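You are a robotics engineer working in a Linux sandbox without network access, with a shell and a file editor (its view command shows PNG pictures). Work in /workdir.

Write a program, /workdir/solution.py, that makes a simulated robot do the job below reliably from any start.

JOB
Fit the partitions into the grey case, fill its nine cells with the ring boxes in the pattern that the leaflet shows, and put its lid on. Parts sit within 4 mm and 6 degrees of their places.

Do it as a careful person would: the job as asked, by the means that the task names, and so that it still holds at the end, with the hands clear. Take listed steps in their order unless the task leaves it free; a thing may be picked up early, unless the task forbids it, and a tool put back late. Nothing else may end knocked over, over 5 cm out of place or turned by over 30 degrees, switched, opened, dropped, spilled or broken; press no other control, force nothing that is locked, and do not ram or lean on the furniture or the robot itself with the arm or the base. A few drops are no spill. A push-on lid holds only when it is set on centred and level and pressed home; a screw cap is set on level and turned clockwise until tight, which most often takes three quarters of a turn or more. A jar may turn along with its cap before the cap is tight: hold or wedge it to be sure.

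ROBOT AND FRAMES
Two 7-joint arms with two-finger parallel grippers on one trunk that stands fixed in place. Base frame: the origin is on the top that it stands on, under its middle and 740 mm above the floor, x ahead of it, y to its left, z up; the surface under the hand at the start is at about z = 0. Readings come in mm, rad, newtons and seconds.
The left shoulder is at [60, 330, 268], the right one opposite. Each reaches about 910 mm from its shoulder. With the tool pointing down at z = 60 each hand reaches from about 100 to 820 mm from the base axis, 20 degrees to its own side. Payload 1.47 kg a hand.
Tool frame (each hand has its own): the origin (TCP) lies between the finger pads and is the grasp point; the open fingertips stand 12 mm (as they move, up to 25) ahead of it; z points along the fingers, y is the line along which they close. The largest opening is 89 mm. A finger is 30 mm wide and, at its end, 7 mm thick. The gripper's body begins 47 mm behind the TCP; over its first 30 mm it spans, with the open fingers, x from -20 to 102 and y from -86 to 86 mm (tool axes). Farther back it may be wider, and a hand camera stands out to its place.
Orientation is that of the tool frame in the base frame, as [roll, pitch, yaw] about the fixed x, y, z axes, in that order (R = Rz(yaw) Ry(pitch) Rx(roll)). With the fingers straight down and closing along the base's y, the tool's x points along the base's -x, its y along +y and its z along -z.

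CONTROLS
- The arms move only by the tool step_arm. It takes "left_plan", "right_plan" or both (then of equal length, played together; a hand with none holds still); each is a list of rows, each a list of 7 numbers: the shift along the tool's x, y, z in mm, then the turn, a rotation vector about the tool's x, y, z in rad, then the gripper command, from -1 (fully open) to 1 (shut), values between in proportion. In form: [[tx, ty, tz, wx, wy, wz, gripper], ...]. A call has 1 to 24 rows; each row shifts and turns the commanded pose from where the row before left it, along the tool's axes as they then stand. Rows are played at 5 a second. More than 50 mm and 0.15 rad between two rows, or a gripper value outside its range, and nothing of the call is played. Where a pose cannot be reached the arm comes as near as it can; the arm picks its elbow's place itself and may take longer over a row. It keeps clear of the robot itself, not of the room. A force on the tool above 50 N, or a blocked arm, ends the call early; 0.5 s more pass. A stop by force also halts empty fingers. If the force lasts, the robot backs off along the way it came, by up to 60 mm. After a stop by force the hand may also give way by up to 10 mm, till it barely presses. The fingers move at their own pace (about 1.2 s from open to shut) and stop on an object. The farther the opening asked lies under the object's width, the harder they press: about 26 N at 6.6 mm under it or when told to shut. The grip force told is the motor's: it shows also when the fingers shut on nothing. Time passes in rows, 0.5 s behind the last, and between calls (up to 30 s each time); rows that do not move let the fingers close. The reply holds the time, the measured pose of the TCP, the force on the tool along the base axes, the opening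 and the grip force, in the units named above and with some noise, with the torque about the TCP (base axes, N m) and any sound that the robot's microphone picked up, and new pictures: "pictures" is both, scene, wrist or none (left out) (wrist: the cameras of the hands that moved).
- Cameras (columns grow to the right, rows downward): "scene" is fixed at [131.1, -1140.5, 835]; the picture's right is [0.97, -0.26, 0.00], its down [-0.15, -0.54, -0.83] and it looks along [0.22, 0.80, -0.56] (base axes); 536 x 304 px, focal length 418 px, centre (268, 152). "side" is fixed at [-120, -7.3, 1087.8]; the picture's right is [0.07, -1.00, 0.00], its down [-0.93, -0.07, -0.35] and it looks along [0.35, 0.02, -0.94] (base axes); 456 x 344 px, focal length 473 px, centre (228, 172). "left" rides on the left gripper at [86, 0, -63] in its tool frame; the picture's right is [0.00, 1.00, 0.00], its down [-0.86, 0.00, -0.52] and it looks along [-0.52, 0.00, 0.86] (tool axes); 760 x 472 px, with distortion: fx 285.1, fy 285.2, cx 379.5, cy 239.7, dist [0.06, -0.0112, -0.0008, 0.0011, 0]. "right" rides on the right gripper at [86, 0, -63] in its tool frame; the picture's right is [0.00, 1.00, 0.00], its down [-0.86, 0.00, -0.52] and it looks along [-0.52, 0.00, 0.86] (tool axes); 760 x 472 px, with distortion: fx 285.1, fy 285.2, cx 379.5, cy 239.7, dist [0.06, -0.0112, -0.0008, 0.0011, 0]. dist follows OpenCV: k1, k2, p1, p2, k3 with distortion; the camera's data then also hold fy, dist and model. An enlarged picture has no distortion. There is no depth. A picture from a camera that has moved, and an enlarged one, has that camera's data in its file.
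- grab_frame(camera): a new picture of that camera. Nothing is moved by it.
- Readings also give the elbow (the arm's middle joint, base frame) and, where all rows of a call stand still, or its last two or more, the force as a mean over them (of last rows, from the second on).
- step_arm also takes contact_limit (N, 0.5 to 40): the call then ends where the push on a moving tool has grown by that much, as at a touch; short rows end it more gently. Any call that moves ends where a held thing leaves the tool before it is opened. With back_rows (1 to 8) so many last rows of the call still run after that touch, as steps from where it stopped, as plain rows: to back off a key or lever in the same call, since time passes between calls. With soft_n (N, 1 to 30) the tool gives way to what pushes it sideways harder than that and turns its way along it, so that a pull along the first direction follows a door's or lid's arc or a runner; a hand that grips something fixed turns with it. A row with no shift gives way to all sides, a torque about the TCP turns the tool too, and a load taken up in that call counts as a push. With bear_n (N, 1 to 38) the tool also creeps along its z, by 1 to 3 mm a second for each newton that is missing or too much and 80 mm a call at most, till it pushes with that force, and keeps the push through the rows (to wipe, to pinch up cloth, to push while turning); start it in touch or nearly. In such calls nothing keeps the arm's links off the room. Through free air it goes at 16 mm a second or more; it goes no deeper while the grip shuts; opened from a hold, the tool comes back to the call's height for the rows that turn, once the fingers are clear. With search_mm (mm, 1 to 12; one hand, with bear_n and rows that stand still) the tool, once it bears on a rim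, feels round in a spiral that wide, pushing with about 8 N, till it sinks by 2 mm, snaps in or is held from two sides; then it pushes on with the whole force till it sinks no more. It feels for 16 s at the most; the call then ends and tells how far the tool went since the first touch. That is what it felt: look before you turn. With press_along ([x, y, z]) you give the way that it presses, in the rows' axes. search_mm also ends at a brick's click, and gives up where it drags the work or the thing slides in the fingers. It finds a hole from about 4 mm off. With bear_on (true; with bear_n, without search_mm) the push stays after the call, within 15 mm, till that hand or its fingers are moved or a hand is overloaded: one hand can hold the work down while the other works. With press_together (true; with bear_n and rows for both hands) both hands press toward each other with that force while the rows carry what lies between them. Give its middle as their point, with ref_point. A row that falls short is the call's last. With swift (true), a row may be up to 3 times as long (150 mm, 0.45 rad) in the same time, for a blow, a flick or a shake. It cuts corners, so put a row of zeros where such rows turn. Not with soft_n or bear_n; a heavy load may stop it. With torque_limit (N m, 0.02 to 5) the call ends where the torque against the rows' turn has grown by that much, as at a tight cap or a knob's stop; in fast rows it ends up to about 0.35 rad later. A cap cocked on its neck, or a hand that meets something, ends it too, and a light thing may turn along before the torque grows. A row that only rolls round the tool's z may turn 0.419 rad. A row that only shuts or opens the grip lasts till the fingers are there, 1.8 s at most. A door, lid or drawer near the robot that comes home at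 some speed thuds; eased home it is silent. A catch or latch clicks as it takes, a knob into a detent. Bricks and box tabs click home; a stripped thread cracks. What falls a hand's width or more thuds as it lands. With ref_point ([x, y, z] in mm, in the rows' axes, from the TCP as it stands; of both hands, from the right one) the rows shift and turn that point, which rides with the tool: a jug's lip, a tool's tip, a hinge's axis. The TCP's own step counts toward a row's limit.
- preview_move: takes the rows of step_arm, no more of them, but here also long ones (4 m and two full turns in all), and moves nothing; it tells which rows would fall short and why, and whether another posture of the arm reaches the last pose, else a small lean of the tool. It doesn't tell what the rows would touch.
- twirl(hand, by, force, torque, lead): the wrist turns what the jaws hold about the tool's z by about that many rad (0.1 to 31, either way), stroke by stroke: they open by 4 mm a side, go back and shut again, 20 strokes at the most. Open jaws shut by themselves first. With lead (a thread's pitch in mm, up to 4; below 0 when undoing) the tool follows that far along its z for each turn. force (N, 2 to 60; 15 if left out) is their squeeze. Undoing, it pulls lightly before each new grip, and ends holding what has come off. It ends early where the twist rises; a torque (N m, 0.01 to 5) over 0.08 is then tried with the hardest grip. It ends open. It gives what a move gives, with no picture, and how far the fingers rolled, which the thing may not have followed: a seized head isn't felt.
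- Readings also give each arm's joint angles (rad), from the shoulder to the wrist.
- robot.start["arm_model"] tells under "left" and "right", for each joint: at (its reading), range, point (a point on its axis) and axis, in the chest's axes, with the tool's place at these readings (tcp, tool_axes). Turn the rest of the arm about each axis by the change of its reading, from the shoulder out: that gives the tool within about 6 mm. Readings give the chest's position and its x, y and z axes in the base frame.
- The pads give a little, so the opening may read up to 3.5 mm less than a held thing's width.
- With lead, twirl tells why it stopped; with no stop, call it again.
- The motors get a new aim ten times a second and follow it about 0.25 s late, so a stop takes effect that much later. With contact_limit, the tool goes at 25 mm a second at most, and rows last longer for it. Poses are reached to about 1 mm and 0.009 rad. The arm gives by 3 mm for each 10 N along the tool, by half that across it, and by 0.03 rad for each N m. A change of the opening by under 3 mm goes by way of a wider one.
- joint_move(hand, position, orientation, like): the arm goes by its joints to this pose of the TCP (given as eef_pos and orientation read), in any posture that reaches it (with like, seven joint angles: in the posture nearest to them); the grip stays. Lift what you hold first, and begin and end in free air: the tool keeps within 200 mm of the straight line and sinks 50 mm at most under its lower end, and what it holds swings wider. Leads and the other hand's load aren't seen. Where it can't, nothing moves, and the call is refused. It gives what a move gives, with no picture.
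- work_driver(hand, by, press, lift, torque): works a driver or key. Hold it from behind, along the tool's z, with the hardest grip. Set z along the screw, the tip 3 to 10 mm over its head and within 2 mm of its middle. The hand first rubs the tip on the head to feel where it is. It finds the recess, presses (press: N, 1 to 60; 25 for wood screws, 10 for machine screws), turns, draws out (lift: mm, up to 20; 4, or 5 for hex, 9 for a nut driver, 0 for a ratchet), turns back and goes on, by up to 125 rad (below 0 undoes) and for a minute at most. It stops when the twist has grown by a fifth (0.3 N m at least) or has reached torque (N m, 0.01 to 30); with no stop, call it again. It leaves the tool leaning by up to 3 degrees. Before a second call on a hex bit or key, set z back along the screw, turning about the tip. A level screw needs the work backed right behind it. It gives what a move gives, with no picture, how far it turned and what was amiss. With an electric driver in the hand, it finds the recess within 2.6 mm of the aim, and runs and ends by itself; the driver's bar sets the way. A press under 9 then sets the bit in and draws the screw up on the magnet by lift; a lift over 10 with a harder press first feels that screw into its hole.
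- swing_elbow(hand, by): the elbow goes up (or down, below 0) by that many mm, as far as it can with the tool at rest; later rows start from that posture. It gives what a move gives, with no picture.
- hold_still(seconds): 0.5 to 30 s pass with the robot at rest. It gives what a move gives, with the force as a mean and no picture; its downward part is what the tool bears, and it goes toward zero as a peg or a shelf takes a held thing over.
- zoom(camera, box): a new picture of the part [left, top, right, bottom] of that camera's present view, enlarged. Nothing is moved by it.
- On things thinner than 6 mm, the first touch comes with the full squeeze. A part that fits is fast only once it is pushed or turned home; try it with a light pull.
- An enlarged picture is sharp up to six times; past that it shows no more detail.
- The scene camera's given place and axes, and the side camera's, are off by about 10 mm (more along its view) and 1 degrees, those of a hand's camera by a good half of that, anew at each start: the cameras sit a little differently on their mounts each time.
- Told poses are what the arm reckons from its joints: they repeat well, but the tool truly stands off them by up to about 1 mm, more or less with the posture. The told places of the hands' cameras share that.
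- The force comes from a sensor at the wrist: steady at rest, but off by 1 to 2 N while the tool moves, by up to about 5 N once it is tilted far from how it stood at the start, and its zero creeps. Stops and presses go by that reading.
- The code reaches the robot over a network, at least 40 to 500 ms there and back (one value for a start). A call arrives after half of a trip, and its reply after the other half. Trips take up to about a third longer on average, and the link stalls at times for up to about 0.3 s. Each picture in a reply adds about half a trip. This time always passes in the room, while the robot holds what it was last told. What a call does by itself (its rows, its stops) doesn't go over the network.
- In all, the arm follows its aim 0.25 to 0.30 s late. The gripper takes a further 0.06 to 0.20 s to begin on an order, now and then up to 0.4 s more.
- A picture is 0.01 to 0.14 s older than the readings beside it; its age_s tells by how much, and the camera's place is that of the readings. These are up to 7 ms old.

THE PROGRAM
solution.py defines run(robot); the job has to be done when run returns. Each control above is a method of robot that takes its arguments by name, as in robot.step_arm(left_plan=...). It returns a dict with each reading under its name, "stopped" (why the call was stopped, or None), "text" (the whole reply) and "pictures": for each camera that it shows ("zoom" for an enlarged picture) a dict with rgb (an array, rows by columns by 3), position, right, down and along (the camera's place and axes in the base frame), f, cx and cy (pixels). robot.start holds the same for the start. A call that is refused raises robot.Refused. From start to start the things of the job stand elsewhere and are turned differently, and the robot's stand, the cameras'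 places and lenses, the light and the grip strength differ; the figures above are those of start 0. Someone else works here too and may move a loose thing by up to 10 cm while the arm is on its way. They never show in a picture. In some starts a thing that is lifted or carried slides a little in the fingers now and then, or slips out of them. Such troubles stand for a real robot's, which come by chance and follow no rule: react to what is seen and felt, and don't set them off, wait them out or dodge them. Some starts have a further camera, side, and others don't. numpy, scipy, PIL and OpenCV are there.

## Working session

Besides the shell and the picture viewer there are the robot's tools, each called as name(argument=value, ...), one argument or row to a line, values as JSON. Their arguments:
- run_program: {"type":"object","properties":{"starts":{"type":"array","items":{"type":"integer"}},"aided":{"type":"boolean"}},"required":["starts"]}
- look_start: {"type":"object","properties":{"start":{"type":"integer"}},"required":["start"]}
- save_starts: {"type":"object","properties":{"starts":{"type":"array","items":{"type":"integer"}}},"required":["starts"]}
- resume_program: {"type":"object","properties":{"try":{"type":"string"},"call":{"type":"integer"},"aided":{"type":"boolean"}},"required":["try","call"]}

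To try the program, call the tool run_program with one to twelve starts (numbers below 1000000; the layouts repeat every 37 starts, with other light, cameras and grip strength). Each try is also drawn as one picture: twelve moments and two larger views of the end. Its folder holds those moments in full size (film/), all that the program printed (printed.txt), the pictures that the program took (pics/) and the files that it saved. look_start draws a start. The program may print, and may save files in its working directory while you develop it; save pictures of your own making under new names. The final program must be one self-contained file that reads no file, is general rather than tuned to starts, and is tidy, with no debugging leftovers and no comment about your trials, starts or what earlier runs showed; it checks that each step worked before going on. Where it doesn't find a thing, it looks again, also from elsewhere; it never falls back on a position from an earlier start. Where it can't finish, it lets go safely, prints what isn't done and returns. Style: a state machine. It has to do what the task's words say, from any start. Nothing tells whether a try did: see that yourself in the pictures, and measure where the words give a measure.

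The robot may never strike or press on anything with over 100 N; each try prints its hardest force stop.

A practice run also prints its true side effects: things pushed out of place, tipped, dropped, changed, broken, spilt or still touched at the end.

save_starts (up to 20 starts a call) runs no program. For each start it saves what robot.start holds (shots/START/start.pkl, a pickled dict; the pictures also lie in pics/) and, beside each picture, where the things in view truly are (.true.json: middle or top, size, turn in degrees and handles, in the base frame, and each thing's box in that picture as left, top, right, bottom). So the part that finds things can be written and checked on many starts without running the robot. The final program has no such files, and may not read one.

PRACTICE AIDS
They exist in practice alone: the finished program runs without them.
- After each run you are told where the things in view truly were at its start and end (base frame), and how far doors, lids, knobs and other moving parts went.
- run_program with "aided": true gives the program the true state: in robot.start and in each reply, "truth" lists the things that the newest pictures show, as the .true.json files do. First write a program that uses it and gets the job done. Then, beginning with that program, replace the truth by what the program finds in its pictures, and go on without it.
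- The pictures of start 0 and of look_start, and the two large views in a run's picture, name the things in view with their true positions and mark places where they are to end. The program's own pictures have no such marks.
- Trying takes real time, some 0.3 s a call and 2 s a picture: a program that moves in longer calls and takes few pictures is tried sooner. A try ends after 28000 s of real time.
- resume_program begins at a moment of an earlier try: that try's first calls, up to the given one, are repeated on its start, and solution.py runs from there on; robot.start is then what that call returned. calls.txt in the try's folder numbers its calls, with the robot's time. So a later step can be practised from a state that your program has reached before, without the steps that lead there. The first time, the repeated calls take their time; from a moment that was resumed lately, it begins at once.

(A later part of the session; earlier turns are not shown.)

```bash
cd /workdir && cat src/a_geom.py src/d_arm.py t_ex.py stage.py tail.py
```

```text
"""Packs the ring box case: partitions, nine ring boxes, lid."""
import contextlib
import copy
import functools
import itertools
import math

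import cv2
import numpy as np
from scipy.optimize import least_squares
from scipy.spatial.transform import Rotation

# Lengths are in mm, angles in rad, places in the base frame unless a name says otherwise.

UP = np.array([0.0, 0.0, 1.0])


# ---------------------------------------------------------------- poses

def rot(vector):
    return cv2.Rodrigues(np.asarray(vector, float).reshape(3, 1))[0]


def rotvec(matrix):
    skew = np.array([matrix[2, 1] - matrix[1, 2], matrix[0, 2] - matrix[2, 0], matrix[1, 0] - matrix[0, 1]]) / 2
    sine, cosine = math.sqrt(skew @ skew), (np.trace(matrix) - 1) / 2
    if cosine < 0:
        return Rotation.from_matrix(matrix).as_rotvec()
    return skew * (math.atan2(sine, cosine) / sine if sine > 1e-9 else 1.0)


def pose(position=(0, 0, 0), matrix=None):
    result = np.eye(4)
    result[:3, 3] = position
    if matrix is not None:
        result[:3, :3] = matrix
    return result


def flat_pose(x, y, z, yaw):
    return pose((x, y, z), rot((0, 0, yaw)))


def nudge(six):
    """The pose made of a shift and a rotation vector."""
    return pose(six[:3], rot(six[3:6]))


def inverse(p):
    return pose(-p[:3, :3].T @ p[:3, 3], p[:3, :3].T)


def apply(p, points):
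    return np.asarray(points, float) @ p[:3, :3].T + p[:3, 3]


def shifted(p, shift):
    return pose(p[:3, 3] + shift, p[:3, :3])


def raised(p, height):
    return shifted(p, UP * height)


def withdrawn(tool_pose, distance):
    """The tool moved along the plane of its pads, as steeply upward as that allows."""
    way = UP - tool_pose[:3, 1] * tool_pose[2, 1]
    return shifted(tool_pose, distance * way / np.linalg.norm(way))


def yaw_of(p):
    return math.atan2(p[1, 0], p[0, 0])


def tilt_of(p):
    return math.acos(min(1.0, max(-1.0, p[2, 2])))


def wrap(angle, period=2 * math.pi):
    return (angle + period / 2) % period - period / 2


def apart(a, b):
    """Distance and angle between two poses."""
    return np.linalg.norm(a[:3, 3] - b[:3, 3]), np.linalg.norm(rotvec(a[:3, :3].T @ b[:3, :3]))


def turned_like(place, other):
    """Every part looks the same after half a turn: of its two poses, the one that is nearer to the other pose."""
    return place if place[:3, 0] @ other[:3, 0] >= 0 else place @ flat_pose(0, 0, 0, math.pi)


def levelled(p, z=None):
    return flat_pose(p[0, 3], p[1, 3], p[2, 3] if z is None else z, yaw_of(p))


def camera_pose(picture):
    left, _, right = np.linalg.svd(np.array([picture["right"], picture["down"], picture["along"]], float).T)
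    return pose(picture["position"], left @ right)


def tool_down(yaw, lean=0.0):
    """Fingers down; the camera sits on the side opposite to yaw, and lean swings the fingers away from it."""
    return rot((0, 0, yaw)) @ rot((0, -lean, 0)) @ np.diag([-1.0, 1.0, -1.0])


def line_points(a, b, spacing):
    a, b = np.asarray(a, float), np.asarray(b, float)
    count = max(2, int(round(np.linalg.norm(b - a) / spacing)) + 1)
    return a + np.linspace(0, 1, count)[:, None] * (b - a)


def rectangle(half_x, half_y, z):
    return np.array([[half_x, half_y, z], [-half_x, half_y, z], [-half_x, -half_y, z], [half_x, -half_y, z]], float)


# ---------------------------------------------------------------- moving

class Trouble(Exception):
    """A step did not work; the state that tried it may look again and retry."""


class NoWay(Trouble):
    """An arm can't get to where it was sent; it still stands in free air."""


class Arm:
    """One arm with its gripper: keeps the newest readings and plays moves."""

    def __init__(self, robot, name, readings):
        self.robot, self.name, self.readings = robot, name, readings
        self.chain = Chain(robot.start["arm_model"][name], robot.start["chest position"])
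        self.opening = MAX_OPENING
        self.load = np.zeros((0, 4))
        self.mount = inverse(self.pose) @ camera_pose(robot.start["pictures"][name])
        self.mount_error = np.zeros(6)
        self.calibrated = False
        self.gains = None
        self.case = None  # where this arm's camera found the case
        self.parking = None
        self.aim = self.pose

    def reading(self, key):
        return np.array(self.readings[f"{self.name}_{key}"], float)

    @property
    def pose(self):
        return pose(self.reading("eef_pos"), Rotation.from_euler("xyz", self.reading("orientation")).as_matrix())

    @property
    def joints(self):
        return self.reading("joint angles")

    @property
    def width(self):
        return float(self.reading("grip_width"))

    def choose_parking(self, walls):
        """High over its own side, with the shoulder's bulge turned to the back; it leans away from a near wall."""
        side = self.chain.sign[0]
        for lean in (-0.1, 0.12, 0.22):
            self.parking = np.array([1.45 * side, lean, -1.45 * side, 1.25, 0.0, 1.9, -1.6 * side]) * self.chain.sign
            if block_gap(arm_balls(self.chain, self.parking)[0], walls)[0] > 50:
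                break

    def note(self, reply):
        self.readings.update(reply)
        return reply

    def plan(self, rows):
        command = float(np.clip(1 - 2 * self.opening / MAX_OPENING, -1, 1))
        return {f"{self.name}_plan": [[float(value) for value in row] + [command] for row in rows]}

    def play(self, rows, **options):
        return self.note(self.robot.step_arm(**self.plan(rows), **options))

    def may_reach(self, target):
        """Whether the robot's guard against meeting itself allows the pose in some posture."""
        step = inverse(self.pose) @ target
        reply = self.robot.preview_move(**self.plan([np.r_[step[:3, 3], rotvec(step[:3, :3])]]))
        return "no clear posture" not in reply["text"]

    def rows_through(self, targets, step):
        rows = []
        for start, end in zip([self.aim, *targets], targets):
            turn, shift = rotvec(start[:3, :3].T @ end[:3, :3]), end[:3, 3] - start[:3, 3]
            count = math.ceil(max(1, np.linalg.norm(shift) / step, np.linalg.norm(turn) / min(0.1, step / 150)))
            rows += [np.r_[(start[:3, :3] @ rot(turn * i / count)).T @ shift / count, turn / count] for i in range(count)]
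        return rows

    def glide(self, *targets, step=20.0, **options):
        """Goes straight from pose to pose; tells whether it got to the last one."""
        rows = self.rows_through(targets, step)
        for first in range(0, len(rows), 24):
            if self.play(rows[first:first + 24], **options)["stopped"]:
                self.aim = self.pose
                return False
        distance, angle = apart(self.pose, targets[-1])
        arrived = distance < 3 and angle < 0.03
        self.aim = targets[-1] if arrived else self.pose
        return arrived

    def grip(self, opening):
        self.opening = opening
        self.play([np.zeros(6)])

    def joint_move(self, joints):
        target = self.chain.tool(joints)
        reply = self.note(self.robot.joint_move(
            hand=self.name, position=target[:3, 3].tolist(), like=np.asarray(joints).tolist(),
            orientation=Rotation.from_matrix(target[:3, :3]).as_euler("xyz").tolist()))
        self.aim = self.pose if reply["stopped"] else target
        return not reply["stopped"]

    def legs(self, start, goal):
        """Splits a joint move until the tool keeps near the straight line between the ends of each part."""
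        path = self.chain.forward(start + np.linspace(0, 1, 9)[:, None] * (goal - start))[3]
        stray = np.linalg.norm(path - (path[0] + np.linspace(0, 1, 9)[:, None] * (path[-1] - path[0])), axis=1)
        if stray.max() < 120 and path[:, 2].min() > min(path[0, 2], path[-1, 2]) - 30:
            return [goal] if np.abs(goal - start).max() > 0.004 else []
        return self.legs(start, (start + goal) / 2) + self.legs((start + goal) / 2, goal)

from dev import *
def table_of(r):
    t=Table(); t.case=r['case']; t.leaflet=r['leaflet']; t.fence=r['fence']; t.parts=[Part(k,p,c) for k,c,p in r['known']]
    return t
def episodes(run):
    L=views2(run); out=[]
    for i,r in enumerate(L):
        if r and r['state']=='search' and i+1<len(L) and L[i+1]['state']=='examine':
            j=i+1
            while j<len(L) and L[j]['state']=='examine': j+=1
            t=table_of(L[i+1]); v=r['view']()
            if 'seat' in r: cand=[r['seat']]
            else: cand=[('box',c) for c in BOX_COLOURS if t.missing(Seat('box',0,0,0,0,c))]+[(k,None) for k in NOTCH if t.missing(Seat(k,0,0,0,0))]
            for k,c in cand:
                part=Part(k,None,c); rough=spot_fallen(v,t,part)
                if rough is None: continue
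                truth=[x for q in L[i:j] for x in q['truth'] if x['name'].startswith(str(part)) and not any(np.linalg.norm(p.pose[:3,3]-x['centre'])<9 for p in t.parts)]
                out.append(dict(run=run,i=i,L=L[i:j],table=t,part=part,rough=rough,truth=min(truth,key=lambda x:np.linalg.norm(rough[:3,3]-x['centre'])) if truth else None))
    return out
def wire(v,place,half,im,sc,col=(255,0,255)):
    for e in outline(half,None,apply(inverse(place),v.eye)):
        p=v.pixels(apply(place,e.points))*sc
        cv2.polylines(im,[np.int32(p*4)],False,col,1,cv2.LINE_AA,2)
def crop(v,centre,place,half,size=200):
    im=cv2.resize(u8(v.rgb*1.1),None,fx=2,fy=2,interpolation=cv2.INTER_CUBIC)
    if place is not None: wire(v,place,half,im,2)
    return cv2.getRectSubPix(im,(size,size),tuple(map(float,v.pixels(np.array(centre,float))*2)))
if __name__=='__main__':
    ims=[]; N=[]
    for run in sys.argv[1:]:
        for e in episodes(run):
            V=[r['view']() for r in e['L']]; t0=time.time()
            p=fit_fallen(V,e['table'],e['part'],e['rough']); x=e['truth']
            err=None if p is None or x is None else p[:3,3]-x['centre']
            ok=err is not None and np.linalg.norm(err)<4 and abs(math.degrees(tilt_of(p))-x['tilt'])<8
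            ok or print(run,e['i'],e['part'],len(V),'rough',e['rough'][:2,3],'truth',x and (x['centre'],x['tilt']),'err',err,'tilt',None if p is None else round(math.degrees(tilt_of(p))),'OK' if ok else 'BAD',f'{time.time()-t0:.1f}s')
            N.append(ok)
            if not ok and len(ims)<30:
                c=x['centre'] if x and np.linalg.norm(e['rough'][:3,3]-x['centre'])<80 else e['rough'][:3,3]
                row=[crop(v,c,p,e['part'].half) for v in V]; ims+=row+[row[0]*0]*(5-len(row))
    print(sum(N),'of',len(N))
    if ims: tile(ims,5,'h.png')


# ---- practice scenes: let each part of the chosen kinds fall once
def staged_carry(self, plain=DevJob.carry):
    arm, part = self.arm, self.transfer.part
    if not hasattr(self, "dice"):
        self.dice, self.staged = np.random.default_rng(int(self.robot.start["pictures"]["left"]["rgb"].sum()) + SEED), []
    if part.kind not in STAGE_KINDS or self.seat in self.staged or self.transfer.onward or self.transfer.aside:
        return plain(self)
    self.staged.append(self.seat)
    d = self.dice
    toward = (self.transfer.goal[:3, 3] - arm.aim[:3, 3]) * (1, 1, 0)
    shift = toward / max(1, np.linalg.norm(toward)) * d.uniform(0, REACH) + d.normal(0, 10, 3) * (1, 1, 0)
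    turn = (d.uniform(-0.08, 0.08), 0, d.uniform(-0.25, 0.25))
    if part.kind == "box":
        turn = (d.choice((0, 0.8, -0.8)), 0, 0)
        turn = turn if turn[0] else (0, d.choice((0.9, -0.9)), 0)
        shift[2] = 15
    if part.kind == "lid":
        shift[:2] = toward[:2] * d.uniform(0.25, 0.6)
    if part.kind == "box" and REACH > 100:
        plain(self)
        shift, turn = np.r_[d.uniform(-40, 40, 2), 40], (0, d.uniform(-0.2, 0.2), d.uniform(-0.6, 0.6))
    target = shifted(arm.aim @ pose(matrix=rot(turn)), shift)
    joints = arm.chain.follow(arm.joints, target)
    if joints is None or space_for(arm, self.arms[1], self.table, without=part).slack(joints[None])[0, [0, 2, 4, 5, 6]].min() < -8:
        print("    STAGE skipped")
        return plain(self)
    arm.glide(target, step=15, contact_limit=6)
    arm.grip(self.transfer.grasp.width + 25)
    self.robot.hold_still(seconds=1.0)
    arm.glide(raised(arm.aim, 20))
    arm.grip(0)
    print("    STAGED fall of", part, shift, np.degrees(turn))
    raise Trouble("staged")


DevJob.carry = staged_carry


# ================================================================ DEV TAIL
import pickle, time, traceback
np.set_printoptions(precision=1, suppress=True, linewidth=200)
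LOG = []
STOP_AFTER = 99


class Spy:
    def __init__(self, robot):
        self.robot, self.start, self.Refused = robot, robot.start, robot.Refused
        self.truth, self.t, self.calls, self.pics = robot.start.get("truth"), 0.0, 0, 0
        self.job = self.seen = None
        if "left" not in (robot.start.get("pictures") or {}) or "right" not in robot.start["pictures"]:
            self.start = dict(robot.start, pictures={h: robot.grab_frame(camera=h)["pictures"][h] for h in ("left", "right")})
            LOG.extend([None, None])

    def __getattr__(self, name):
        def call(**kw):
            try:
                r = getattr(self.robot, name)(**kw)
            except self.Refused as e:
                self.calls += 1
                print(f"    #{self.calls} REFUSED {name} {kw.get('hand')} {np.array(kw.get('position', []))} {str(e)[:300]}")
                raise
            self.calls += 1
            self.t = r.get("t", self.t)
            if r.get("truth") and name == "grab_frame":
                self.truth = r["truth"]
                if self.job and self.job.now == "inspect":
                    self.seen = self.truth
            if name in ("joint_move", "step_arm") and self.job and self.job.table.case is not None:
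                h = kw.get("hand") or ("left" if "left_plan" in kw else "right")
                arm = next(a for a in self.job.arms if a.name == h)
                q = np.array(r[h + "_joint angles"])
                links, tool = all_balls(arm.chain, q, hull_balls(arm.width))
                wall = block_gap(np.concatenate([links[:, 6:], tool], 1), self.job.table.walls())[0]
                stand = block_gap(links[:, 6:], self.job.table.leaflet_blocks())[0]
                dev = np.linalg.norm((links - arm_balls(arm.chain, kw["like"])[0])[0, :, :3], axis=1).max() if name == "joint_move" else 0
                if wall < 26 or stand < 18 or dev > 20:
                    print(f"    #{self.calls} CLOSE {name} {h} wall {wall:.0f} leaflet {stand:.0f} deviation {dev:.0f} q {np.array2string(q, precision=2)}")
            if "leant" in r.get("text", "") or "sound" in r.get("text", "").lower() or "thud" in r.get("text", ""):
                print(f"    #{self.calls} NOTE", [l for l in r["text"].split(chr(10)) if "leant" in l or "sound" in l.lower() or "thud" in l])
            if name == "preview_move" and "no clear" in r["text"]:
                print(f"    #{self.calls} NOTE preview", r["text"][:200])
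            if name == "step_arm" and "out of reach" in r.get("text", ""):
                print(f"    #{self.calls} NOTE", [l for l in r["text"].split(chr(10)) if "out of reach" in l])
            if r.get("stopped"):
                h = kw.get("hand") or ("left" if "left_plan" in kw else "right")
                print(f"    #{self.calls} stopped {name}: {r['stopped']} pos {np.array(r[h + '_eef_pos'])} F {np.array(r[h + '_contact_force'])} w {r[h + '_grip_width']}")
            return r
        return call


def true_of(spy, part, place):
    name = {"box": f"{part.colour} ring box", "lid": "window lid"}.get(part.kind, f"{part.kind} partition")
    c = [x for x in spy.truth or [] if x["name"].startswith(name)]
    if not c or place is None:
        return "no truth" if place is not None else "NONE"
    x = min(c, key=lambda x: np.linalg.norm(np.array(x["centre"]) - place[:3, 3]))
    d = place[:3, 3] - np.array(x["centre"]) + UP * 10 * (part.kind == "lid")
    return f"err {d} yaw {math.degrees(wrap(yaw_of(place) - math.radians(x['yaw']), math.pi)):.1f}"


def show(p):
    return "None" if p is None else f"{p[:3, 3]} yaw {math.degrees(yaw_of(p)):.1f} tilt {math.degrees(tilt_of(p)):.1f}"


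class DevJob(Job):
    def look(self, arm=None):
        view = super().look(arm)
        arm = view.arm
        self.robot.pics += 1
        LOG.append(dict(arm=arm.name, tool=view.tool, width=view.width, mount=arm.mount, mount_error=arm.mount_error.copy(),
                        known=[(p.kind, p.colour, p.pose) for p in self.table.parts], leaflet=self.table.leaflet, fence=self.table.fence,
                        seat=self.seat and (self.seat.kind, self.seat.colour), gains=arm.gains, truth=self.robot.truth, state=self.now, call=self.robot.calls, held=self.held, case=self.table.case,
                        part=self.transfer and (self.transfer.part.kind, self.transfer.part.colour, self.transfer.part.pose), told=view.told,
                        focal=view.focal, centre=view.centre, dist=view.dist))
        print(f"    pic {len(LOG) - 1} call {self.robot.calls} tool {view.tool[:3, 3]}")
        return view

    def measure(self, view, part, *a):
        place = super().measure(view, part, *a)
        print(f"    measure {part}: {show(place)} {true_of(self.robot, part, place)}")
        return place

    def measure_held(self, view):
        place = super().measure_held(view)
        moved = None if place is None else (inverse(view.tool @ self.held) @ place)
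        print(f"    held: {show(place)} {true_of(self.robot, self.transfer.part, place)} vs expected {show(moved)}")
        return place

    def note_case(self, view, *a):
        before = self.table.case
        ok = super().note_case(view, *a)
        c = [x for x in self.robot.truth or [] if x["name"] == "trade case"]
        print(f"    case ok {ok} moved {self.table.case[:2, 3] - before[:2, 3]} {math.degrees(yaw_of(self.table.case) - yaw_of(before)):.2f}",
              f"err {self.table.case[:2, 3] - c[0]['centre'][:2]} {math.degrees(wrap(yaw_of(self.table.case) - math.radians(c[0]['yaw'] + 90), math.pi)):.2f}" if c else "")
        return ok

    def note_parts(self, view, *a):
        seen = super().note_parts(view, *a)
        bad = [f"{p} {p.pose[:3, 3]} {true_of(self.robot, p, p.pose)}" for p in seen]
        print(f"    saw {len(seen)}, known {len(self.table.parts)}" + ("\n      " + "\n      ".join(bad) if self.now in ("calibrate", "search") and bad else ""))
        return seen

    def lower(self, *a, **k):
        gap = super().lower(*a, **k)
        print(f"    lowered: gap {gap:.1f} F {self.arm.reading('contact_force')} T {self.arm.reading('wrist_torque') * 100}")
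        return gap

    def in_place(self, seat, place):
        ok = super().in_place(seat, place)
        print(f"    in_place {ok}: {show(inverse(self.table.case @ seat.local) @ turned_like(place, self.table.case @ seat.local))}")
        return ok


def logged(name):
    plain = getattr(Job, name)

    @functools.wraps(plain)
    def state(self):
        self.now, t0 = name, time.process_time()
        print(f"[{self.robot.t:.0f}s #{self.robot.calls}] {name}")
        if name == "choose" and sum(seat.part is not None for seat in self.table.seats) >= STOP_AFTER:
            return None
        try:
            return plain(self)
        except Exception as e:
            if not isinstance(e, (Trouble, self.robot.Refused)):
                print("CRASH", traceback.format_exc())
            raise
        finally:
            if name == "choose" and self.transfer:
                t = self.transfer
                print(f"    -> {self.seat}: {t.arm.name} cost {t.cost:.1f} from {show(t.part.pose)} grasp {t.grasp.local[:3, 3]} w {t.grasp.width} open {t.grasp.opening} tilt {180 - math.degrees(tilt_of(t.grasp.local)):.0f}")
            if name == "choose" and self.transfer and self.transfer.onward:
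                t = self.transfer.onward
                print(f"       onward {t.arm.name} meeting {show(self.transfer.goal)} grasp {t.grasp.local[:3, 3]} tilt {180 - math.degrees(tilt_of(t.grasp.local)):.0f}")
            if name == "choose" and self.transfer and self.transfer.aside:
                t = self.transfer
                print(f"       aside {show(t.goal)} tool tilt at pick {180 - math.degrees(tilt_of(t.part.pose @ t.grasp.local)):.0f} at drop {180 - math.degrees(tilt_of(t.goal @ t.grasp.local)):.0f}")
            if name == "examine":
                print("    sighting", show(self.sighting[1]))
            if name == "examine":
                p = self.table.parts[-1]
                print(f"    last part {p} {show(p.pose)} {true_of(self.robot, p, p.pose)}", [(x["centre"], x["tilt"]) for x in self.robot.truth or [] if x["name"].startswith(str(p))])
            if name in ("find_case", "calibrate"):
                print(f"    case {show(self.table.case)} leaflet {show(self.table.leaflet)} reach {self.table.reach}", [(a.name, a.calibrated, a.mount_error * (1, 1, 1, 57, 57, 57)) for a in self.arms])
            if time.process_time() - t0 > 3:
                print(f"    cpu {time.process_time() - t0:.1f}")
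    return state


for _name in ("find_case calibrate search choose inspect approach reach grasp carry line_up set_partition set_box set_lid "
              "try_again release verify recover finish examine pinch_up hand_over set_aside").split():
    setattr(DevJob, _name, logged(_name))


def run(robot):
    import contextlib, io, re
    spy, buf = Spy(robot), io.StringIO()
    with contextlib.redirect_stdout(buf):
        try:
            spy.job = DevJob(spy)
            spy.job.run()
        except Exception:
            print(traceback.format_exc())
        worst = ""
        if spy.seen:
            case = spy.job.table.case
            parts = [x for x in spy.seen if "partition" in x["name"]]
            if len(parts) == 4:
                mid = np.mean([x["centre"][:2] for x in parts], 0)
                offs = [min((np.linalg.norm(np.array(x["centre"][:2]) - mid - s.local[:2, 3]) for x in spy.seen if f"{s.colour} ring box" in x["name"]), default=99) for s in spy.job.table.seats if s.kind == "box"]
                worst = f"box offs {np.array(offs)}"
        print(f"END t {spy.t:.0f} calls {spy.calls} pics {spy.pics} cpu {time.process_time():.0f} {worst}")
    open("log.txt", "w").write(buf.getvalue())
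    print("\n".join(l[:150] for l in buf.getvalue().split("\n") if re.match("[a-zA-Z]", l))[-700:])
    pickle.dump(LOG, open("log2.pkl", "wb"))
```

```bash
cd /workdir && ls runs | tail -30 && cat dev.py | head -80 && time python t_ex.py runs/034_start0 runs/034_start6 runs/036_start0 runs/036_start6
```

```text
025_start196
025_start197
025_start198
025_start199
025_start202
025_start203
026_start194
027_start194
028_start194
029_start194
030_start198
031_start198
032_start0
032_start16
032_start20
032_start6
033_start190
033_start195
033_start197
033_start198
033_start53
033_start57
033_start61
033_start67
034_start0
034_start6
035_start0
035_start6
036_start0
036_start6
import os; os.environ['OMP_NUM_THREADS']='1'; os.environ['OPENBLAS_NUM_THREADS']='1'
from tools import *
import time,sys
src('abcdefghijklmnop',g=globals())
np.set_printoptions(precision=2,suppress=True,linewidth=200)
RUNS=['009_start0','010_start2','010_start6','010_start7','010_start15','010_start16','010_start20']
_s=load(0)[0]
MOUNT=inverse(pose(_s['left_eef_pos'],Rotation.from_euler('xyz',_s['left_orientation']).as_matrix()))@camera_pose(_s['pictures']['left'])
class FakeArm:
    def __init__(s,name): s.name=name; s.gains=None; s.mount_error=np.zeros(6); s.mount=MOUNT
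def views(run,cal=True):
    arms={h:FakeArm(h) for h in ('left','right')}; L=runlog(run)
    if cal and os.path.exists(f'/workdir/runs/{run}/cal.pkl'):
        for h,m in pickle.load(open(f'/workdir/runs/{run}/cal.pkl','rb')).items(): arms[h].mount_error=m
    for r in L:
        a=arms[r['arm']]
        def mk(r=r,a=a):
            a.pose=r['tool']; a.width=r['width']; return View(dict(r['cam'],rgb=pic(r['file'])['rgb']),a)
        r['view']=mk
        if a.gains is None: mk()
    return L
def start_views(i):
    s,T=load(i); out=[]
    for h in ('left','right'):
        a=FakeArm(h); a.pose=pose(s[h+'_eef_pos'],Rotation.from_euler('xyz',s[h+'_orientation']).as_matrix()); a.width=88.8
        out.append(View(s['pictures'][h],a))
    return out,T
def true_part(x):
    n=x['name']; c=x['centre']; a=math.radians(x['yaw'])
    if 'partition' in n: return Part(n.split()[0],flat_pose(*c,a))
    if 'ring box' in n: return Part('box',flat_pose(*c,a),n.split()[0])
    if 'window lid' in n: return Part('lid',flat_pose(c[0],c[1],c[2]-10,a))
def true_case(T):
    for x in T:
        if x['name']=='trade case': return flat_pose(*x['centre'][:2],0,math.radians(x['yaw']+90))
def u8(x): return np.clip(x,0,255).astype(np.uint8)
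def tile(ims,cols,name,sc=1):
    ims=[cv2.resize(u8(i),None,fx=sc,fy=sc,interpolation=cv2.INTER_AREA if sc<1 else cv2.INTER_CUBIC) for i in ims]
    while len(ims)%cols: ims.append(ims[0]*0)
    save(name,np.vstack([np.hstack(ims[i:i+cols]) for i in range(0,len(ims),cols)]))
def draw(fit,view=None,sc=2):
    view=view or fit.views[0]
    im=cv2.resize(u8(view.rgb*1.2),None,fx=sc,fy=sc,interpolation=cv2.INTER_CUBIC)
    for v,e,pts,px,n in fit.found:
        if v is not view or not len(pts): continue
        m=view.pixels(apply(fit.pose,pts))
        for a,b in zip(m,px):
            P=lambda p:tuple(int(round(((x+.5)*sc-.5)*4)) for x in p)
            cv2.circle(im,P(a),5,(255,0,255),-1,cv2.LINE_AA,2)
            if np.isfinite(b[0]): cv2.circle(im,P(b),5,(0,255,255),-1,cv2.LINE_AA,2)
    return im

def views2(run):
    d='/workdir/runs/'+run
    L=pickle.load(open(d+'/log2.pkl','rb'))
    F=[f[:-5] for f in sorted(glob.glob(d+'/pics/*.json'),key=lambda f:int(os.path.basename(f).split('_')[0])) if 'true' not in f and not os.path.basename(f).startswith('000')]
    F=F[len(F)-len(L):]
    last={r['arm']:r['mount_error'] for r in L if r}
    for r,f in zip(L,F):
        if r is None: continue
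        def mk(r=r,f=f,cal=True):
            a=FakeArm(r['arm']); a.mount=r['mount']; a.gains=r['gains']; a.width=r['width']; a.mount_error=last[r['arm']].copy()*cal
            t=r['told']
            return View(dict(rgb=pic(f)['rgb'],position=t[:3,3],right=t[:3,0],down=t[:3,1],along=t[:3,2],f=r['focal'][0],fy=r['focal'][1],cx=r['centre'][0],cy=r['centre'][1],dist=r['dist']),a)
        r['view']=mk; r['file']=f
    return LTraceback (most recent call last):
  File "/workdir/t_ex.py", line 31, in <module>
    for e in episodes(run):
             ~~~~~~~~^^^^^
  File "/workdir/t_ex.py", line 6, in episodes
    L=views2(run); out=[]
  File "/workdir/dev.py", line 55, in views2
    L=pickle.load(open(d+'/log2.pkl','rb'))
                  ~~~~^^^^^^^^^^^^^^^^^^^^
FileNotFoundError: [Errno 2] No such file or directory: '/workdir/runs/runs/034_start0/log2.pkl'

real	0m0.573s
user	0m0.490s
sys	0m0.045s
```

```bash
cd /workdir && cat src/g_view.py src/h_fit.py src/j_boxes.py
```

```text
# ---------------------------------------------------------------- pictures

# The tints of each material, from its sheen to its shade.
TINTS = {"table": [(-0.14, -0.15), (-0.19, -0.18)], "grey": [(0.0, 0.0), (0.02, -0.02)],
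         "cream": [(0.05, -0.12), (0.05, -0.18)], "card": [(0.12, -0.24), (0.15, -0.33), (0.17, -0.42)],
         "wood": [(0.16, -0.08), (0.22, -0.14), (0.36, -0.22)], "red": [(0.5, 0.08), (0.9, 0.12)],
         "green": [(-0.4, -0.23), (-0.7, -0.33)], "blue": [(-0.14, 0.28), (-0.35, 0.5)],
         "yellow": [(0.21, -0.8), (0.23, -1.2)]}
BOX_COLOURS = sorted({colour for row in PATTERN for colour in row})


def tint_of(rgb):
    """Red and blue against green, as logarithms: the same in light and in shade."""
    level = np.log(rgb + 3.0)
    return level[..., ::2] - level[..., 1:2]


def share(rgb, *materials):
    """From 0 to 1: how surely each colour is that of one of the materials."""
    tint = tint_of(rgb)
    red, blue = tint[..., 0], tint[..., 1]
    own, rest = (np.sqrt(functools.reduce(np.minimum, [
        (red - r) ** 2 + (blue - b) ** 2 for name, tints in TINTS.items() if (name in materials) == chosen
        for r, b in tints])) for chosen in (True, False))
    return np.clip(0.5 + (rest - own) / (rest + own + 1e-6), 0, 1)


def white_balance(rgb):
    """Gains that give the green table top its usual tint."""
    small = cv2.resize(rgb, None, fx=0.25, fy=0.25, interpolation=cv2.INTER_AREA).reshape(-1, 3)
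    tint = tint_of(small.astype(float))
    green = (np.abs(tint.mean(1) + 0.25) < 0.16) & (tint[:, 0] < -0.02) & (small[:, 1] > 40)
    red, blue = np.exp(np.array(TINTS["table"][0]) - np.median(tint[green], 0)) if green.mean() > 0.02 else (1, 1)
    return np.array([red, 1, blue], np.float32)


class View:
    """A picture of a hand camera, with where it was taken from."""

    def __init__(self, picture, arm):
        if arm.gains is None:
            arm.gains = white_balance(picture["rgb"])
        self.arm, self.width = arm, arm.width
        self.rgb = cv2.GaussianBlur(picture["rgb"].astype(np.float32) * arm.gains, (0, 0), 0.7)
        self.rgb *= 100 / max(10.0, np.median(self.rgb[::4, ::4, 1]))
        self.told = camera_pose(picture)
        self.tool = self.told @ inverse(arm.mount)
        self.focal = np.array([picture["f"], picture.get("fy", picture["f"])])
        self.centre = np.array([picture["cx"], picture["cy"]])
        self.dist = np.array(picture.get("dist", np.zeros(5)), float)

    @property
    def camera(self):
        return self.told @ nudge(self.arm.mount_error)

    @property
    def eye(self):
        return self.camera[:3, 3]

    def pixels(self, points, camera=None):
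        """Where the points show; far outside the picture for those that are behind or beside the camera."""
        local = apply(inverse(self.camera if camera is None else camera), points)
        depth = np.maximum(local[..., 2], 1e-3)
        x, y = local[..., 0] / depth, local[..., 1] / depth
        square = np.minimum(x * x + y * y, 3.0)
        k1, k2, p1, p2, k3 = self.dist
        gain = 1 + square * (k1 + square * (k2 + square * k3))
        x, y = np.clip(x, -3, 3), np.clip(y, -3, 3)
        return np.stack([x * gain + 2 * p1 * x * y + p2 * (square + 2 * x * x),
                         y * gain + 2 * p2 * x * y + p1 * (square + 2 * y * y)], -1) * self.focal + self.centre

    def rays(self, pixels):
        matrix = np.array([[self.focal[0], 0, self.centre[0]], [0, self.focal[1], self.centre[1]], [0, 0, 1]])
        flat = cv2.undistortPoints(np.asarray(pixels, float).reshape(-1, 1, 2), matrix, self.dist)[:, 0]
        return np.column_stack([flat, np.ones(len(flat))]) @ self.camera[:3, :3].T

    def on_level(self, pixels, z):
        """Where the pixels' rays meet the level z; nan for those that do not go down."""
        rays = self.rays(pixels)
        return self.eye + rays * ((z - self.eye[2]) / np.where(rays[:, 2] < -0.05, rays[:, 2], np.nan))[:, None]

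    def clear(self):
        """1 where the picture shows something other than the hand's own fingers."""
        balls = moved_balls(self.tool, hull_balls(self.width)[:8] + (0, 0, 0, 8))
        near = np.zeros(self.rgb.shape[:2], np.uint8)
        for ball, pixel in zip(balls, self.pixels(balls[:, :3])):
            radius = self.focal[0] * 1.5 * ball[3] / np.linalg.norm(ball[:3] - self.eye)
            cv2.circle(near, tuple(int(value) for value in pixel), int(radius), 1, -1)
        smooth = cv2.blur(self.rgb, (3, 3))
        brightest = smooth.max(2)
        dark = (brightest < 52) & (brightest - smooth.min(2) < 5 + 0.1 * brightest)
        fingers = cv2.morphologyEx(near & dark, cv2.MORPH_CLOSE, np.ones((3, 3)))
        return 1 - cv2.dilate(cv2.morphologyEx(fingers, cv2.MORPH_OPEN, np.ones((5, 5))), np.ones((5, 5))).astype(np.float32)

    def at(self, pixels):
        """The colours at an array of pixels, and which of them are in clear view."""
        grid = pixels.reshape(-1, pixels.shape[-2], 2).astype(np.float32)
        colours = cv2.remap(self.rgb, grid, None, cv2.INTER_LINEAR).reshape(pixels.shape[:-1] + (3,))
        return colours, cv2.remap(self.clear, grid, None, cv2.INTER_LINEAR).reshape(pixels.shape[:-1]) > 0.99

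    def sample(self, points):
        return self.at(self.pixels(points))

    def steepness(self, points):
        """The sine of the angle at which the camera looks down on the points."""
        return (self.eye[2] - points[..., 2]) / np.linalg.norm(points - self.eye, axis=-1)


class Sheet:
    """A grid on a level plane: rows run along x, columns along y."""

    def __init__(self, centre, half, step):
        self.step = step
        offsets = [np.arange(-h, h + 0.01, step) for h in np.broadcast_to(half, 2)]
        self.points = np.stack([*np.meshgrid(*offsets, indexing="ij"), np.zeros([len(o) for o in offsets])], -1) + centre

    def peaks(self, score, least, spacing):
        """Row and column of the local maxima, the highest first."""
        size = int(spacing / self.step) | 1
        found = np.argwhere((score >= cv2.dilate(score, np.ones((size, size)))) & (score > least))
        return [tuple(cell) for cell in found[np.argsort(-score[tuple(found.T)])]]

    def layers(self, views, z, *cues):
        """What each cue says of the plane at height z, from the view that sees each cell most steeply; 0 where unseen."""
        points = self.points + UP * z
        colours, steepest = np.zeros(points.shape, np.float32), np.full(points.shape[:2], 0.4)
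        for view in views:
            seen, clear = view.sample(points)
            steep = view.steepness(points) * clear
            colours[steep > steepest] = seen[steep > steepest]
            steepest = np.maximum(steep, steepest)
        return [(cue(colours) * (steepest > 0.4)).astype(np.float32) for cue in cues]

    def match(self, patches, yaws, least, spacing):
        """Places where a pattern fits, as (score, pose), the best first.

        A patch is a layer, a weight and rectangles (x, y, half x, half y) over which the layer's mean is taken."""
        reach = max(math.hypot(abs(x) + half_x, abs(y) + half_y) for _, _, parts in patches for x, y, half_x, half_y in parts)
        offsets = Sheet((0, 0, 0), self.step * math.ceil(reach / self.step), self.step).points
        scores = []
        for yaw in yaws:
            local, total = offsets @ rot((0, 0, yaw)), 0
            for layer, weight, parts in patches:
                kernel = sum(np.clip(0.5 + (half_x - np.abs(local[..., 0] - x)) / self.step, 0, 1)
                             * np.clip(0.5 + (half_y - np.abs(local[..., 1] - y)) / self.step, 0, 1)
                             for x, y, half_x, half_y in parts)
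                total = total + cv2.filter2D(layer, -1, weight * kernel / kernel.sum(), borderType=cv2.BORDER_CONSTANT)
            scores.append(total)
        best, turn = np.max(scores, 0), np.argmax(scores, 0)
        return [(best[cell], flat_pose(*self.points[cell], yaws[turn[cell]])) for cell in self.peaks(best, least, spacing)]


# ---------------------------------------------------------------- fitting edges

class Edge:
    """A straight edge in a thing's frame. Across it, toward out, its cue falls; with no cue any step counts.

    For a thin line the cue falls to both sides."""

    def __init__(self, a, b, out, cue, spacing=5.0, weight=1.0, thin=False):
        a, b = np.asarray(a, float), np.asarray(b, float)
        self.along = (b - a) / np.linalg.norm(b - a)
        trim = min(2.5, 0.35 * np.linalg.norm(b - a)) * self.along
        self.points = line_points(a + trim, b - trim, spacing)
        self.out, self.cue, self.weight, self.thin = np.asarray(out, float), cue, weight, thin

    def strength(self, colours, span):
        inner, middle, outer = slice(None, -2 * span), slice(span, -span), slice(2 * span, None)
        level = colours if self.cue is None else self.cue(colours)
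        if self.thin:
            return level[:, middle] - np.maximum(level[:, inner], level[:, outer])
        level = cv2.blur(level, (2 * span - 3, 1))
        fall = level[:, inner] - level[:, outer]
        return np.linalg.norm(fall, axis=2) / 2 if self.cue is None else fall

    def find(self, view, place, reach, blocks):
        """For the points in clear view: the points, the pixels of the nearby step (nan for none), the normals."""
        points = apply(place, self.points)
        pixels, ahead, beside = view.pixels(points + np.array([(0, 0, 0), self.along, self.out])[:, None] @ place[:3, :3].T)
        tangents = (ahead - pixels) / np.maximum(np.linalg.norm(ahead - pixels, axis=1, keepdims=True), 1e-6)
        normals = tangents[:, ::-1] * (1, -1)
        normals *= np.sign(((beside - pixels) * normals).sum(1, keepdims=True))
        span = 6 if self.thin else max(2, reach // 2)
        offsets = np.arange(-2 * reach - span - 1, 2 * reach + span + 2) / 2
        lanes = np.array([-1.0, 0.0, 1.0])[:, None, None, None] * tangents[:, None]
        colours, clear = view.at(pixels[:, None] + normals[:, None] * offsets[:, None] + lanes)
        clear, offsets = clear.all(0), offsets[span:-span]
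        clear = clear[:, :-2 * span] & clear[:, 2 * span:]
        strength = self.strength(colours.mean(0), span)
        peak = (strength * clear * np.exp(-0.5 * (offsets / reach) ** 2))[:, 1:-1].argmax(1) + 1
        before, top, after = (strength[np.arange(len(peak)), peak + i] for i in (-1, 0, 1))
        offset = offsets[peak] + np.clip(0.25 * (before - after) / np.minimum(before - 2 * top + after, -1e-6), -1, 1)
        found = pixels + normals * np.where((top > 5) & (top > 0.97 * np.maximum(before, after)), offset, np.nan)[:, None]
        shown = clear[:, len(offsets) // 2] & ~hidden(view.eye, points, blocks)
        return self.points[shown], found[shown], normals[shown]


def hidden(eye, points, blocks):
    """Which points lie behind one of the blocks, or close beside its outline."""
    result = np.zeros(len(points), bool)
    for place, half in blocks:
        start = apply(inverse(place), eye)
        rays = apply(inverse(place), points) - start + 1e-9
        low, high = (-half - 1.5 - start) / rays, (half + 1.5 - start) / rays
        enter, leave = np.minimum(low, high).max(1), np.maximum(low, high).min(1)
        result |= (enter < leave) & (enter < 0.97) & (leave > 0)
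    return result


class Fit:
    """The pose at which a model's edges fall on those in the pictures.

    model(eye) gives the edges to be seen from a point of the thing's frame. loose tells how far the pose may be off
    along and about its own axes, and blocks what may stand in the way."""

    MOUNT_LOOSE = np.array([6.0, 6.0, 6.0, 0.012, 0.012, 0.012])

    def __init__(self, views, model, start, loose, reaches=(8, 4, 2), blocks=()):
        self.views, self.model, self.start, self.loose, self.blocks = views, model, start, np.asarray(loose, float), blocks
        self.pose, self.change, self.found = start, np.zeros(6), []
        for reach in reaches:
            self.search(reach)
            self.solve(max(0.5, reach / 5))

    def search(self, reach):
        self.found = [(view, edge, *edge.find(view, self.pose, reach, self.blocks))
                      for view in self.views for edge in self.model(apply(inverse(self.pose), view.eye))]

    def solve(self, scale, calibrate=False):
        """Moves the pose, and with calibrate also the camera on its hand, to suit the steps that were found."""
        arm, batches = self.views[0].arm, []
        spread = np.r_[self.loose, self.MOUNT_LOOSE * calibrate]
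        values, free = np.r_[self.change, arm.mount_error], spread > 0
        for view in self.views:
            columns = [np.concatenate(column) for column in zip(*(
                (points, pixels, normals, np.full(len(points), edge.weight))
                for source, edge, points, pixels, normals in self.found if source is view))]
            batches.append((view, *(column[np.isfinite(columns[1][:, 0])] for column in columns)))

        def misses(scaled):
            values[free] = scaled * spread[free]
            place, parts = self.start @ nudge(values[:6]), [scaled]
            for view, points, pixels, normals, weights in batches:
                miss = ((view.pixels(apply(place, points), view.told @ nudge(values[6:])) - pixels) * normals).sum(1)
                parts.append(weights * np.sign(miss) * np.sqrt(np.log1p((miss / scale) ** 2)))
            return np.concatenate(parts)

        best = least_squares(misses, values[free] / spread[free], method="lm", xtol=1e-3, ftol=1e-4, max_nfev=200)
        values[free] = best.x * spread[free]
        self.pose, self.change, arm.mount_error = self.start @ nudge(values[:6]), values[:6], values[6:]

    def support(self, chosen=lambda edge: True, within=1.5):
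        """Of the chosen edges: how many points have a step where the model puts them, and how many are in view."""
        hits = shown = 0
        for view, edge, points, pixels, normals in self.found:
            if chosen(edge) and len(points):
                miss = ((view.pixels(apply(self.pose, points)) - pixels) * normals).sum(1)
                hits, shown = hits + int((np.abs(miss) < within).sum()), shown + len(points)
        return hits, shown

    def quality(self, least=10, **options):
        """The share of the edges in view that fit; it counts as if at least so many points were in view."""
        hits, shown = self.support(**options)
        return hits / max(shown, least)


def calibrate(fits):
    """Finds how a camera truly sits on its hand from the fits of one thing in several views; gives the joint fit."""
    joint = Fit([fit.views[0] for fit in fits], fits[0].model, fits[0].start, ON_TABLE, (), fits[0].blocks)
    for fit in fits:
        turn = inverse(joint.pose) @ fit.pose
        flip = np.array([-1, -1, 1]) if turn[0, 0] < 0 else 1
        joint.found += [(view, edge, points * flip, pixels, normals) for view, edge, points, pixels, normals in fit.found]
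    joint.solve(20.0, calibrate=True)
    for reach in (3, 2, 2):
        joint.solve(1.0, calibrate=True)
        joint.search(reach)
    joint.solve(0.5, calibrate=True)
    return joint


def of(*materials):
    return lambda rgb: 40 * share(rgb, *materials)


def mix(red, green, blue):
    return lambda rgb: rgb @ np.array([red, green, blue], np.float32)


def ring(corners, cue, sign=1, **options):
    """The edges of a level polygon round the origin whose corners run anticlockwise."""
    return [Edge(a, b, sign * np.cross(b - a, UP) / np.linalg.norm(b - a), cue, **options)
            for a, b in zip(corners, np.roll(corners, -1, 0))]


def outline(half, cue, eye):
    """The edges of a block that stand against the background; very short ones count more."""
    edges, axes = [], np.eye(3)
    for i, side_j, side_k in itertools.product(range(3), (1, -1), (1, -1)):
        j, k = (i + 1) % 3, (i + 2) % 3
        if (side_j * eye[j] > half[j]) != (side_k * eye[k] > half[k]):
            corner = side_j * axes[j] + side_k * axes[k]
            edges.append(Edge((corner - axes[i]) * half, (corner + axes[i]) * half, corner, cue,
                              weight=2.5 if half[i] < 2 else 1.0))
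    return edges


# ---------------------------------------------------------------- finding ring boxes

PRINT_FRAME = 21.5, 14.5
PRINT_DIAMOND = np.array([(5.8, 0, 20), (0, 6.8, 20), (-5.8, 0, 20), (0, -6.8, 20)])


def ink(colour):
    """A cue that is high on the print: gold on the dark boxes, brown on the pale ones."""
    return mix(-0.5, -0.5, 0) if colour in ("cream", "yellow") else mix(0.5, 0.5, 0)


def box_print(colour, scale=1.0):
    frame = ring(rectangle(*PRINT_FRAME, HALF["box"][2]) * scale, ink(colour), spacing=3.5, thin=True)
    return frame + ring(PRINT_DIAMOND * scale, ink(colour), spacing=2.0)


def fit_held_box(view, colour, start, loose):
    """The pose of a box between the fingers, which squeeze it a little, by its outline and its print; or None."""
    scale, pressed = np.ones(3), np.abs(view.tool[:3, 1] @ start[:3, :2]).argmax()
    scale[pressed] = np.clip(view.width / (2 * HALF["box"][pressed]), 0.95, 1)
    border = functools.partial(outline, (HALF["box"] - (0.5, 0.5, 0)) * scale, of(colour))

    def model(eye):
        return border(eye) + box_print(colour, scale) * int(eye[2] - HALF["box"][2] > 0.2 * np.linalg.norm(eye))

    fit = Fit([view], model, Fit([view], border, start, loose, (22, 10)).pose, loose, (5, 3, 2))
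    return fit.pose if fit.quality(25, within=2) > 0.5 else None


def box_colour(view, place):
    angles = np.linspace(0, 2 * math.pi, 24, endpoint=False)
    around = np.column_stack([10.5 * np.cos(angles), 10.5 * np.sin(angles), np.full(24, HALF["box"][2])])
    colours, clear = view.sample(apply(place, around))
    if clear.mean() < 0.5:
        return None
    middle = np.median(colours[clear], 0)
    return max(BOX_COLOURS, key=lambda colour: share(middle, colour, *["grey"] * (colour == "cream")))


def diamonds(view, sheet, top):
    """Small spots that are lighter or darker than the even ground round them, at the height top."""
    level, = sheet.layers([view], top, lambda rgb: np.log(rgb[..., 0] + rgb[..., 1] + 20))
    radius = np.linalg.norm(Sheet((0, 0, 0), 12, sheet.step).points, axis=2)
    spot, band = (1.0 * mask / mask.sum() for mask in (radius < 3.5, (radius > 8.5) & (radius < 12)))
    ground = cv2.filter2D(level, -1, band)
    rough = np.sqrt(np.abs(cv2.filter2D(level * level, -1, band) - ground * ground))
    score = (np.abs(cv2.filter2D(level, -1, spot) - ground) - 1.5 * rough) * (ground > 3)
    for row, column in sheet.peaks(score, 0.08, 25)[:40]:
        near = slice(max(0, row - 5), row + 6), slice(max(0, column - 5), column + 6)
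        weights = np.abs(level[near] - ground[row, column])
        weights = np.maximum(weights - 0.5 * weights.max(), 0)[..., None]
        yield (sheet.points[near] * weights).sum((0, 1)) / weights.sum() + UP * top


def find_boxes(view, sheet, level):
    """Upright boxes with their middle near that level: a diamond, and round it the printed frame at some turn and height."""
    boxes, top = [], level + HALF["box"][2]
    yaws, heights = np.radians(np.arange(0, 180, 3)), top + np.array([0, -7, 7, 15, 24])
    frame = np.array([np.vstack([edge.points + shift * edge.out for edge in box_print("red")[:4]])
                      for shift in (0, -2.5, 2.5)]) * (1, 1, 0)
    turned = np.einsum("yij,lpj->lypi", turns(2, yaws), frame)
    for spot in diamonds(view, sheet, top):
        colour = box_colour(view, pose(spot - UP * HALF["box"][2]))
        if colour is None:
            continue
        tops = np.array([place_on_level(view, pose(spot), z) for z in heights])
        colours, clear = view.sample(turned[:, None] + tops[:, None, None])
        on, inside, outside = ink(colour)(colours)
        score = (np.clip(on - np.maximum(inside, outside), 0, 12) * clear.all(0)).mean(2)
        height, turn = np.unravel_index(score.argmax(), score.shape)
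        if score.max() > 2:
            start = flat_pose(*tops[height] - UP * HALF["box"][2], yaws[turn])
            fit = Fit([view], lambda eye: box_print(colour), start, (4, 4, 8, 0.03, 0.03, 0.1), (4, 3, 2))
            if fit.quality(36) > 0.7:
                boxes.append(Part("box", fit.pose, colour))
    return boxes
```

```bash
cd /workdir && time python t_ex.py 034_start0 034_start6 036_start0 036_start6
```

```text
034_start0 63 cream ring box 5 rough [602.85 335.9 ] truth ([587.0, 333.0, 20.0], 90) err [ 0.8  -1.32  0.69] tilt 179 BAD 2.1s
034_start0 78 blue ring box 5 rough [247.54   7.05] truth ([247.0, -2.0, 20.0], 90) err [0.87 0.43 1.72] tilt 177 BAD 1.9s
036_start0 85 red ring box 5 rough [327.32 135.24] truth ([312.0, 120.0, 34.0], 103) err [ 0.51 -0.26 -1.77] tilt 150 BAD 1.7s
036_start0 119 cream ring box 5 rough [373.35  77.89] truth ([367.0, 56.0, 31.0], 55) err None tilt None BAD 1.8s
036_start6 28 blue ring box 5 rough [ 72.33 -46.62] truth ([365.0, 209.0, 33.0], 38) err None tilt None BAD 2.2s
036_start6 111 cream ring box 4 rough [311.89 209.98] truth ([308.0, 215.0, 34.0], 90) err None tilt None BAD 2.3s
036_start6 111 red ring box 4 rough [415.89 341.98] truth ([192.0, 243.0, 20.0], 0) err [213.43  86.19  -4.14] tilt 177 BAD 2.2s
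036_start6 131 cream ring box 5 rough [311.53 220.91] truth ([306.0, 208.0, 23.0], 90) err [2.61 1.27 2.69] tilt 149 BAD 2.1s
036_start6 137 cream ring box 5 rough [313.45 207.96] truth ([305.0, 208.0, 23.0], 90) err None tilt None BAD 1.9s
036_start6 186 cream ring box 5 rough [309.67 227.16] truth ([305.0, 209.0, 23.0], 90) err None tilt None BAD 2.5s
036_start6 198 cream ring box 5 rough [315.34 221.13] truth ([305.0, 209.0, 23.0], 90) err [1.49 0.44 8.84] tilt 170 BAD 2.1s
29 of 40
real	2m24.623s
user	2m25.733s
sys	0m2.326s
```

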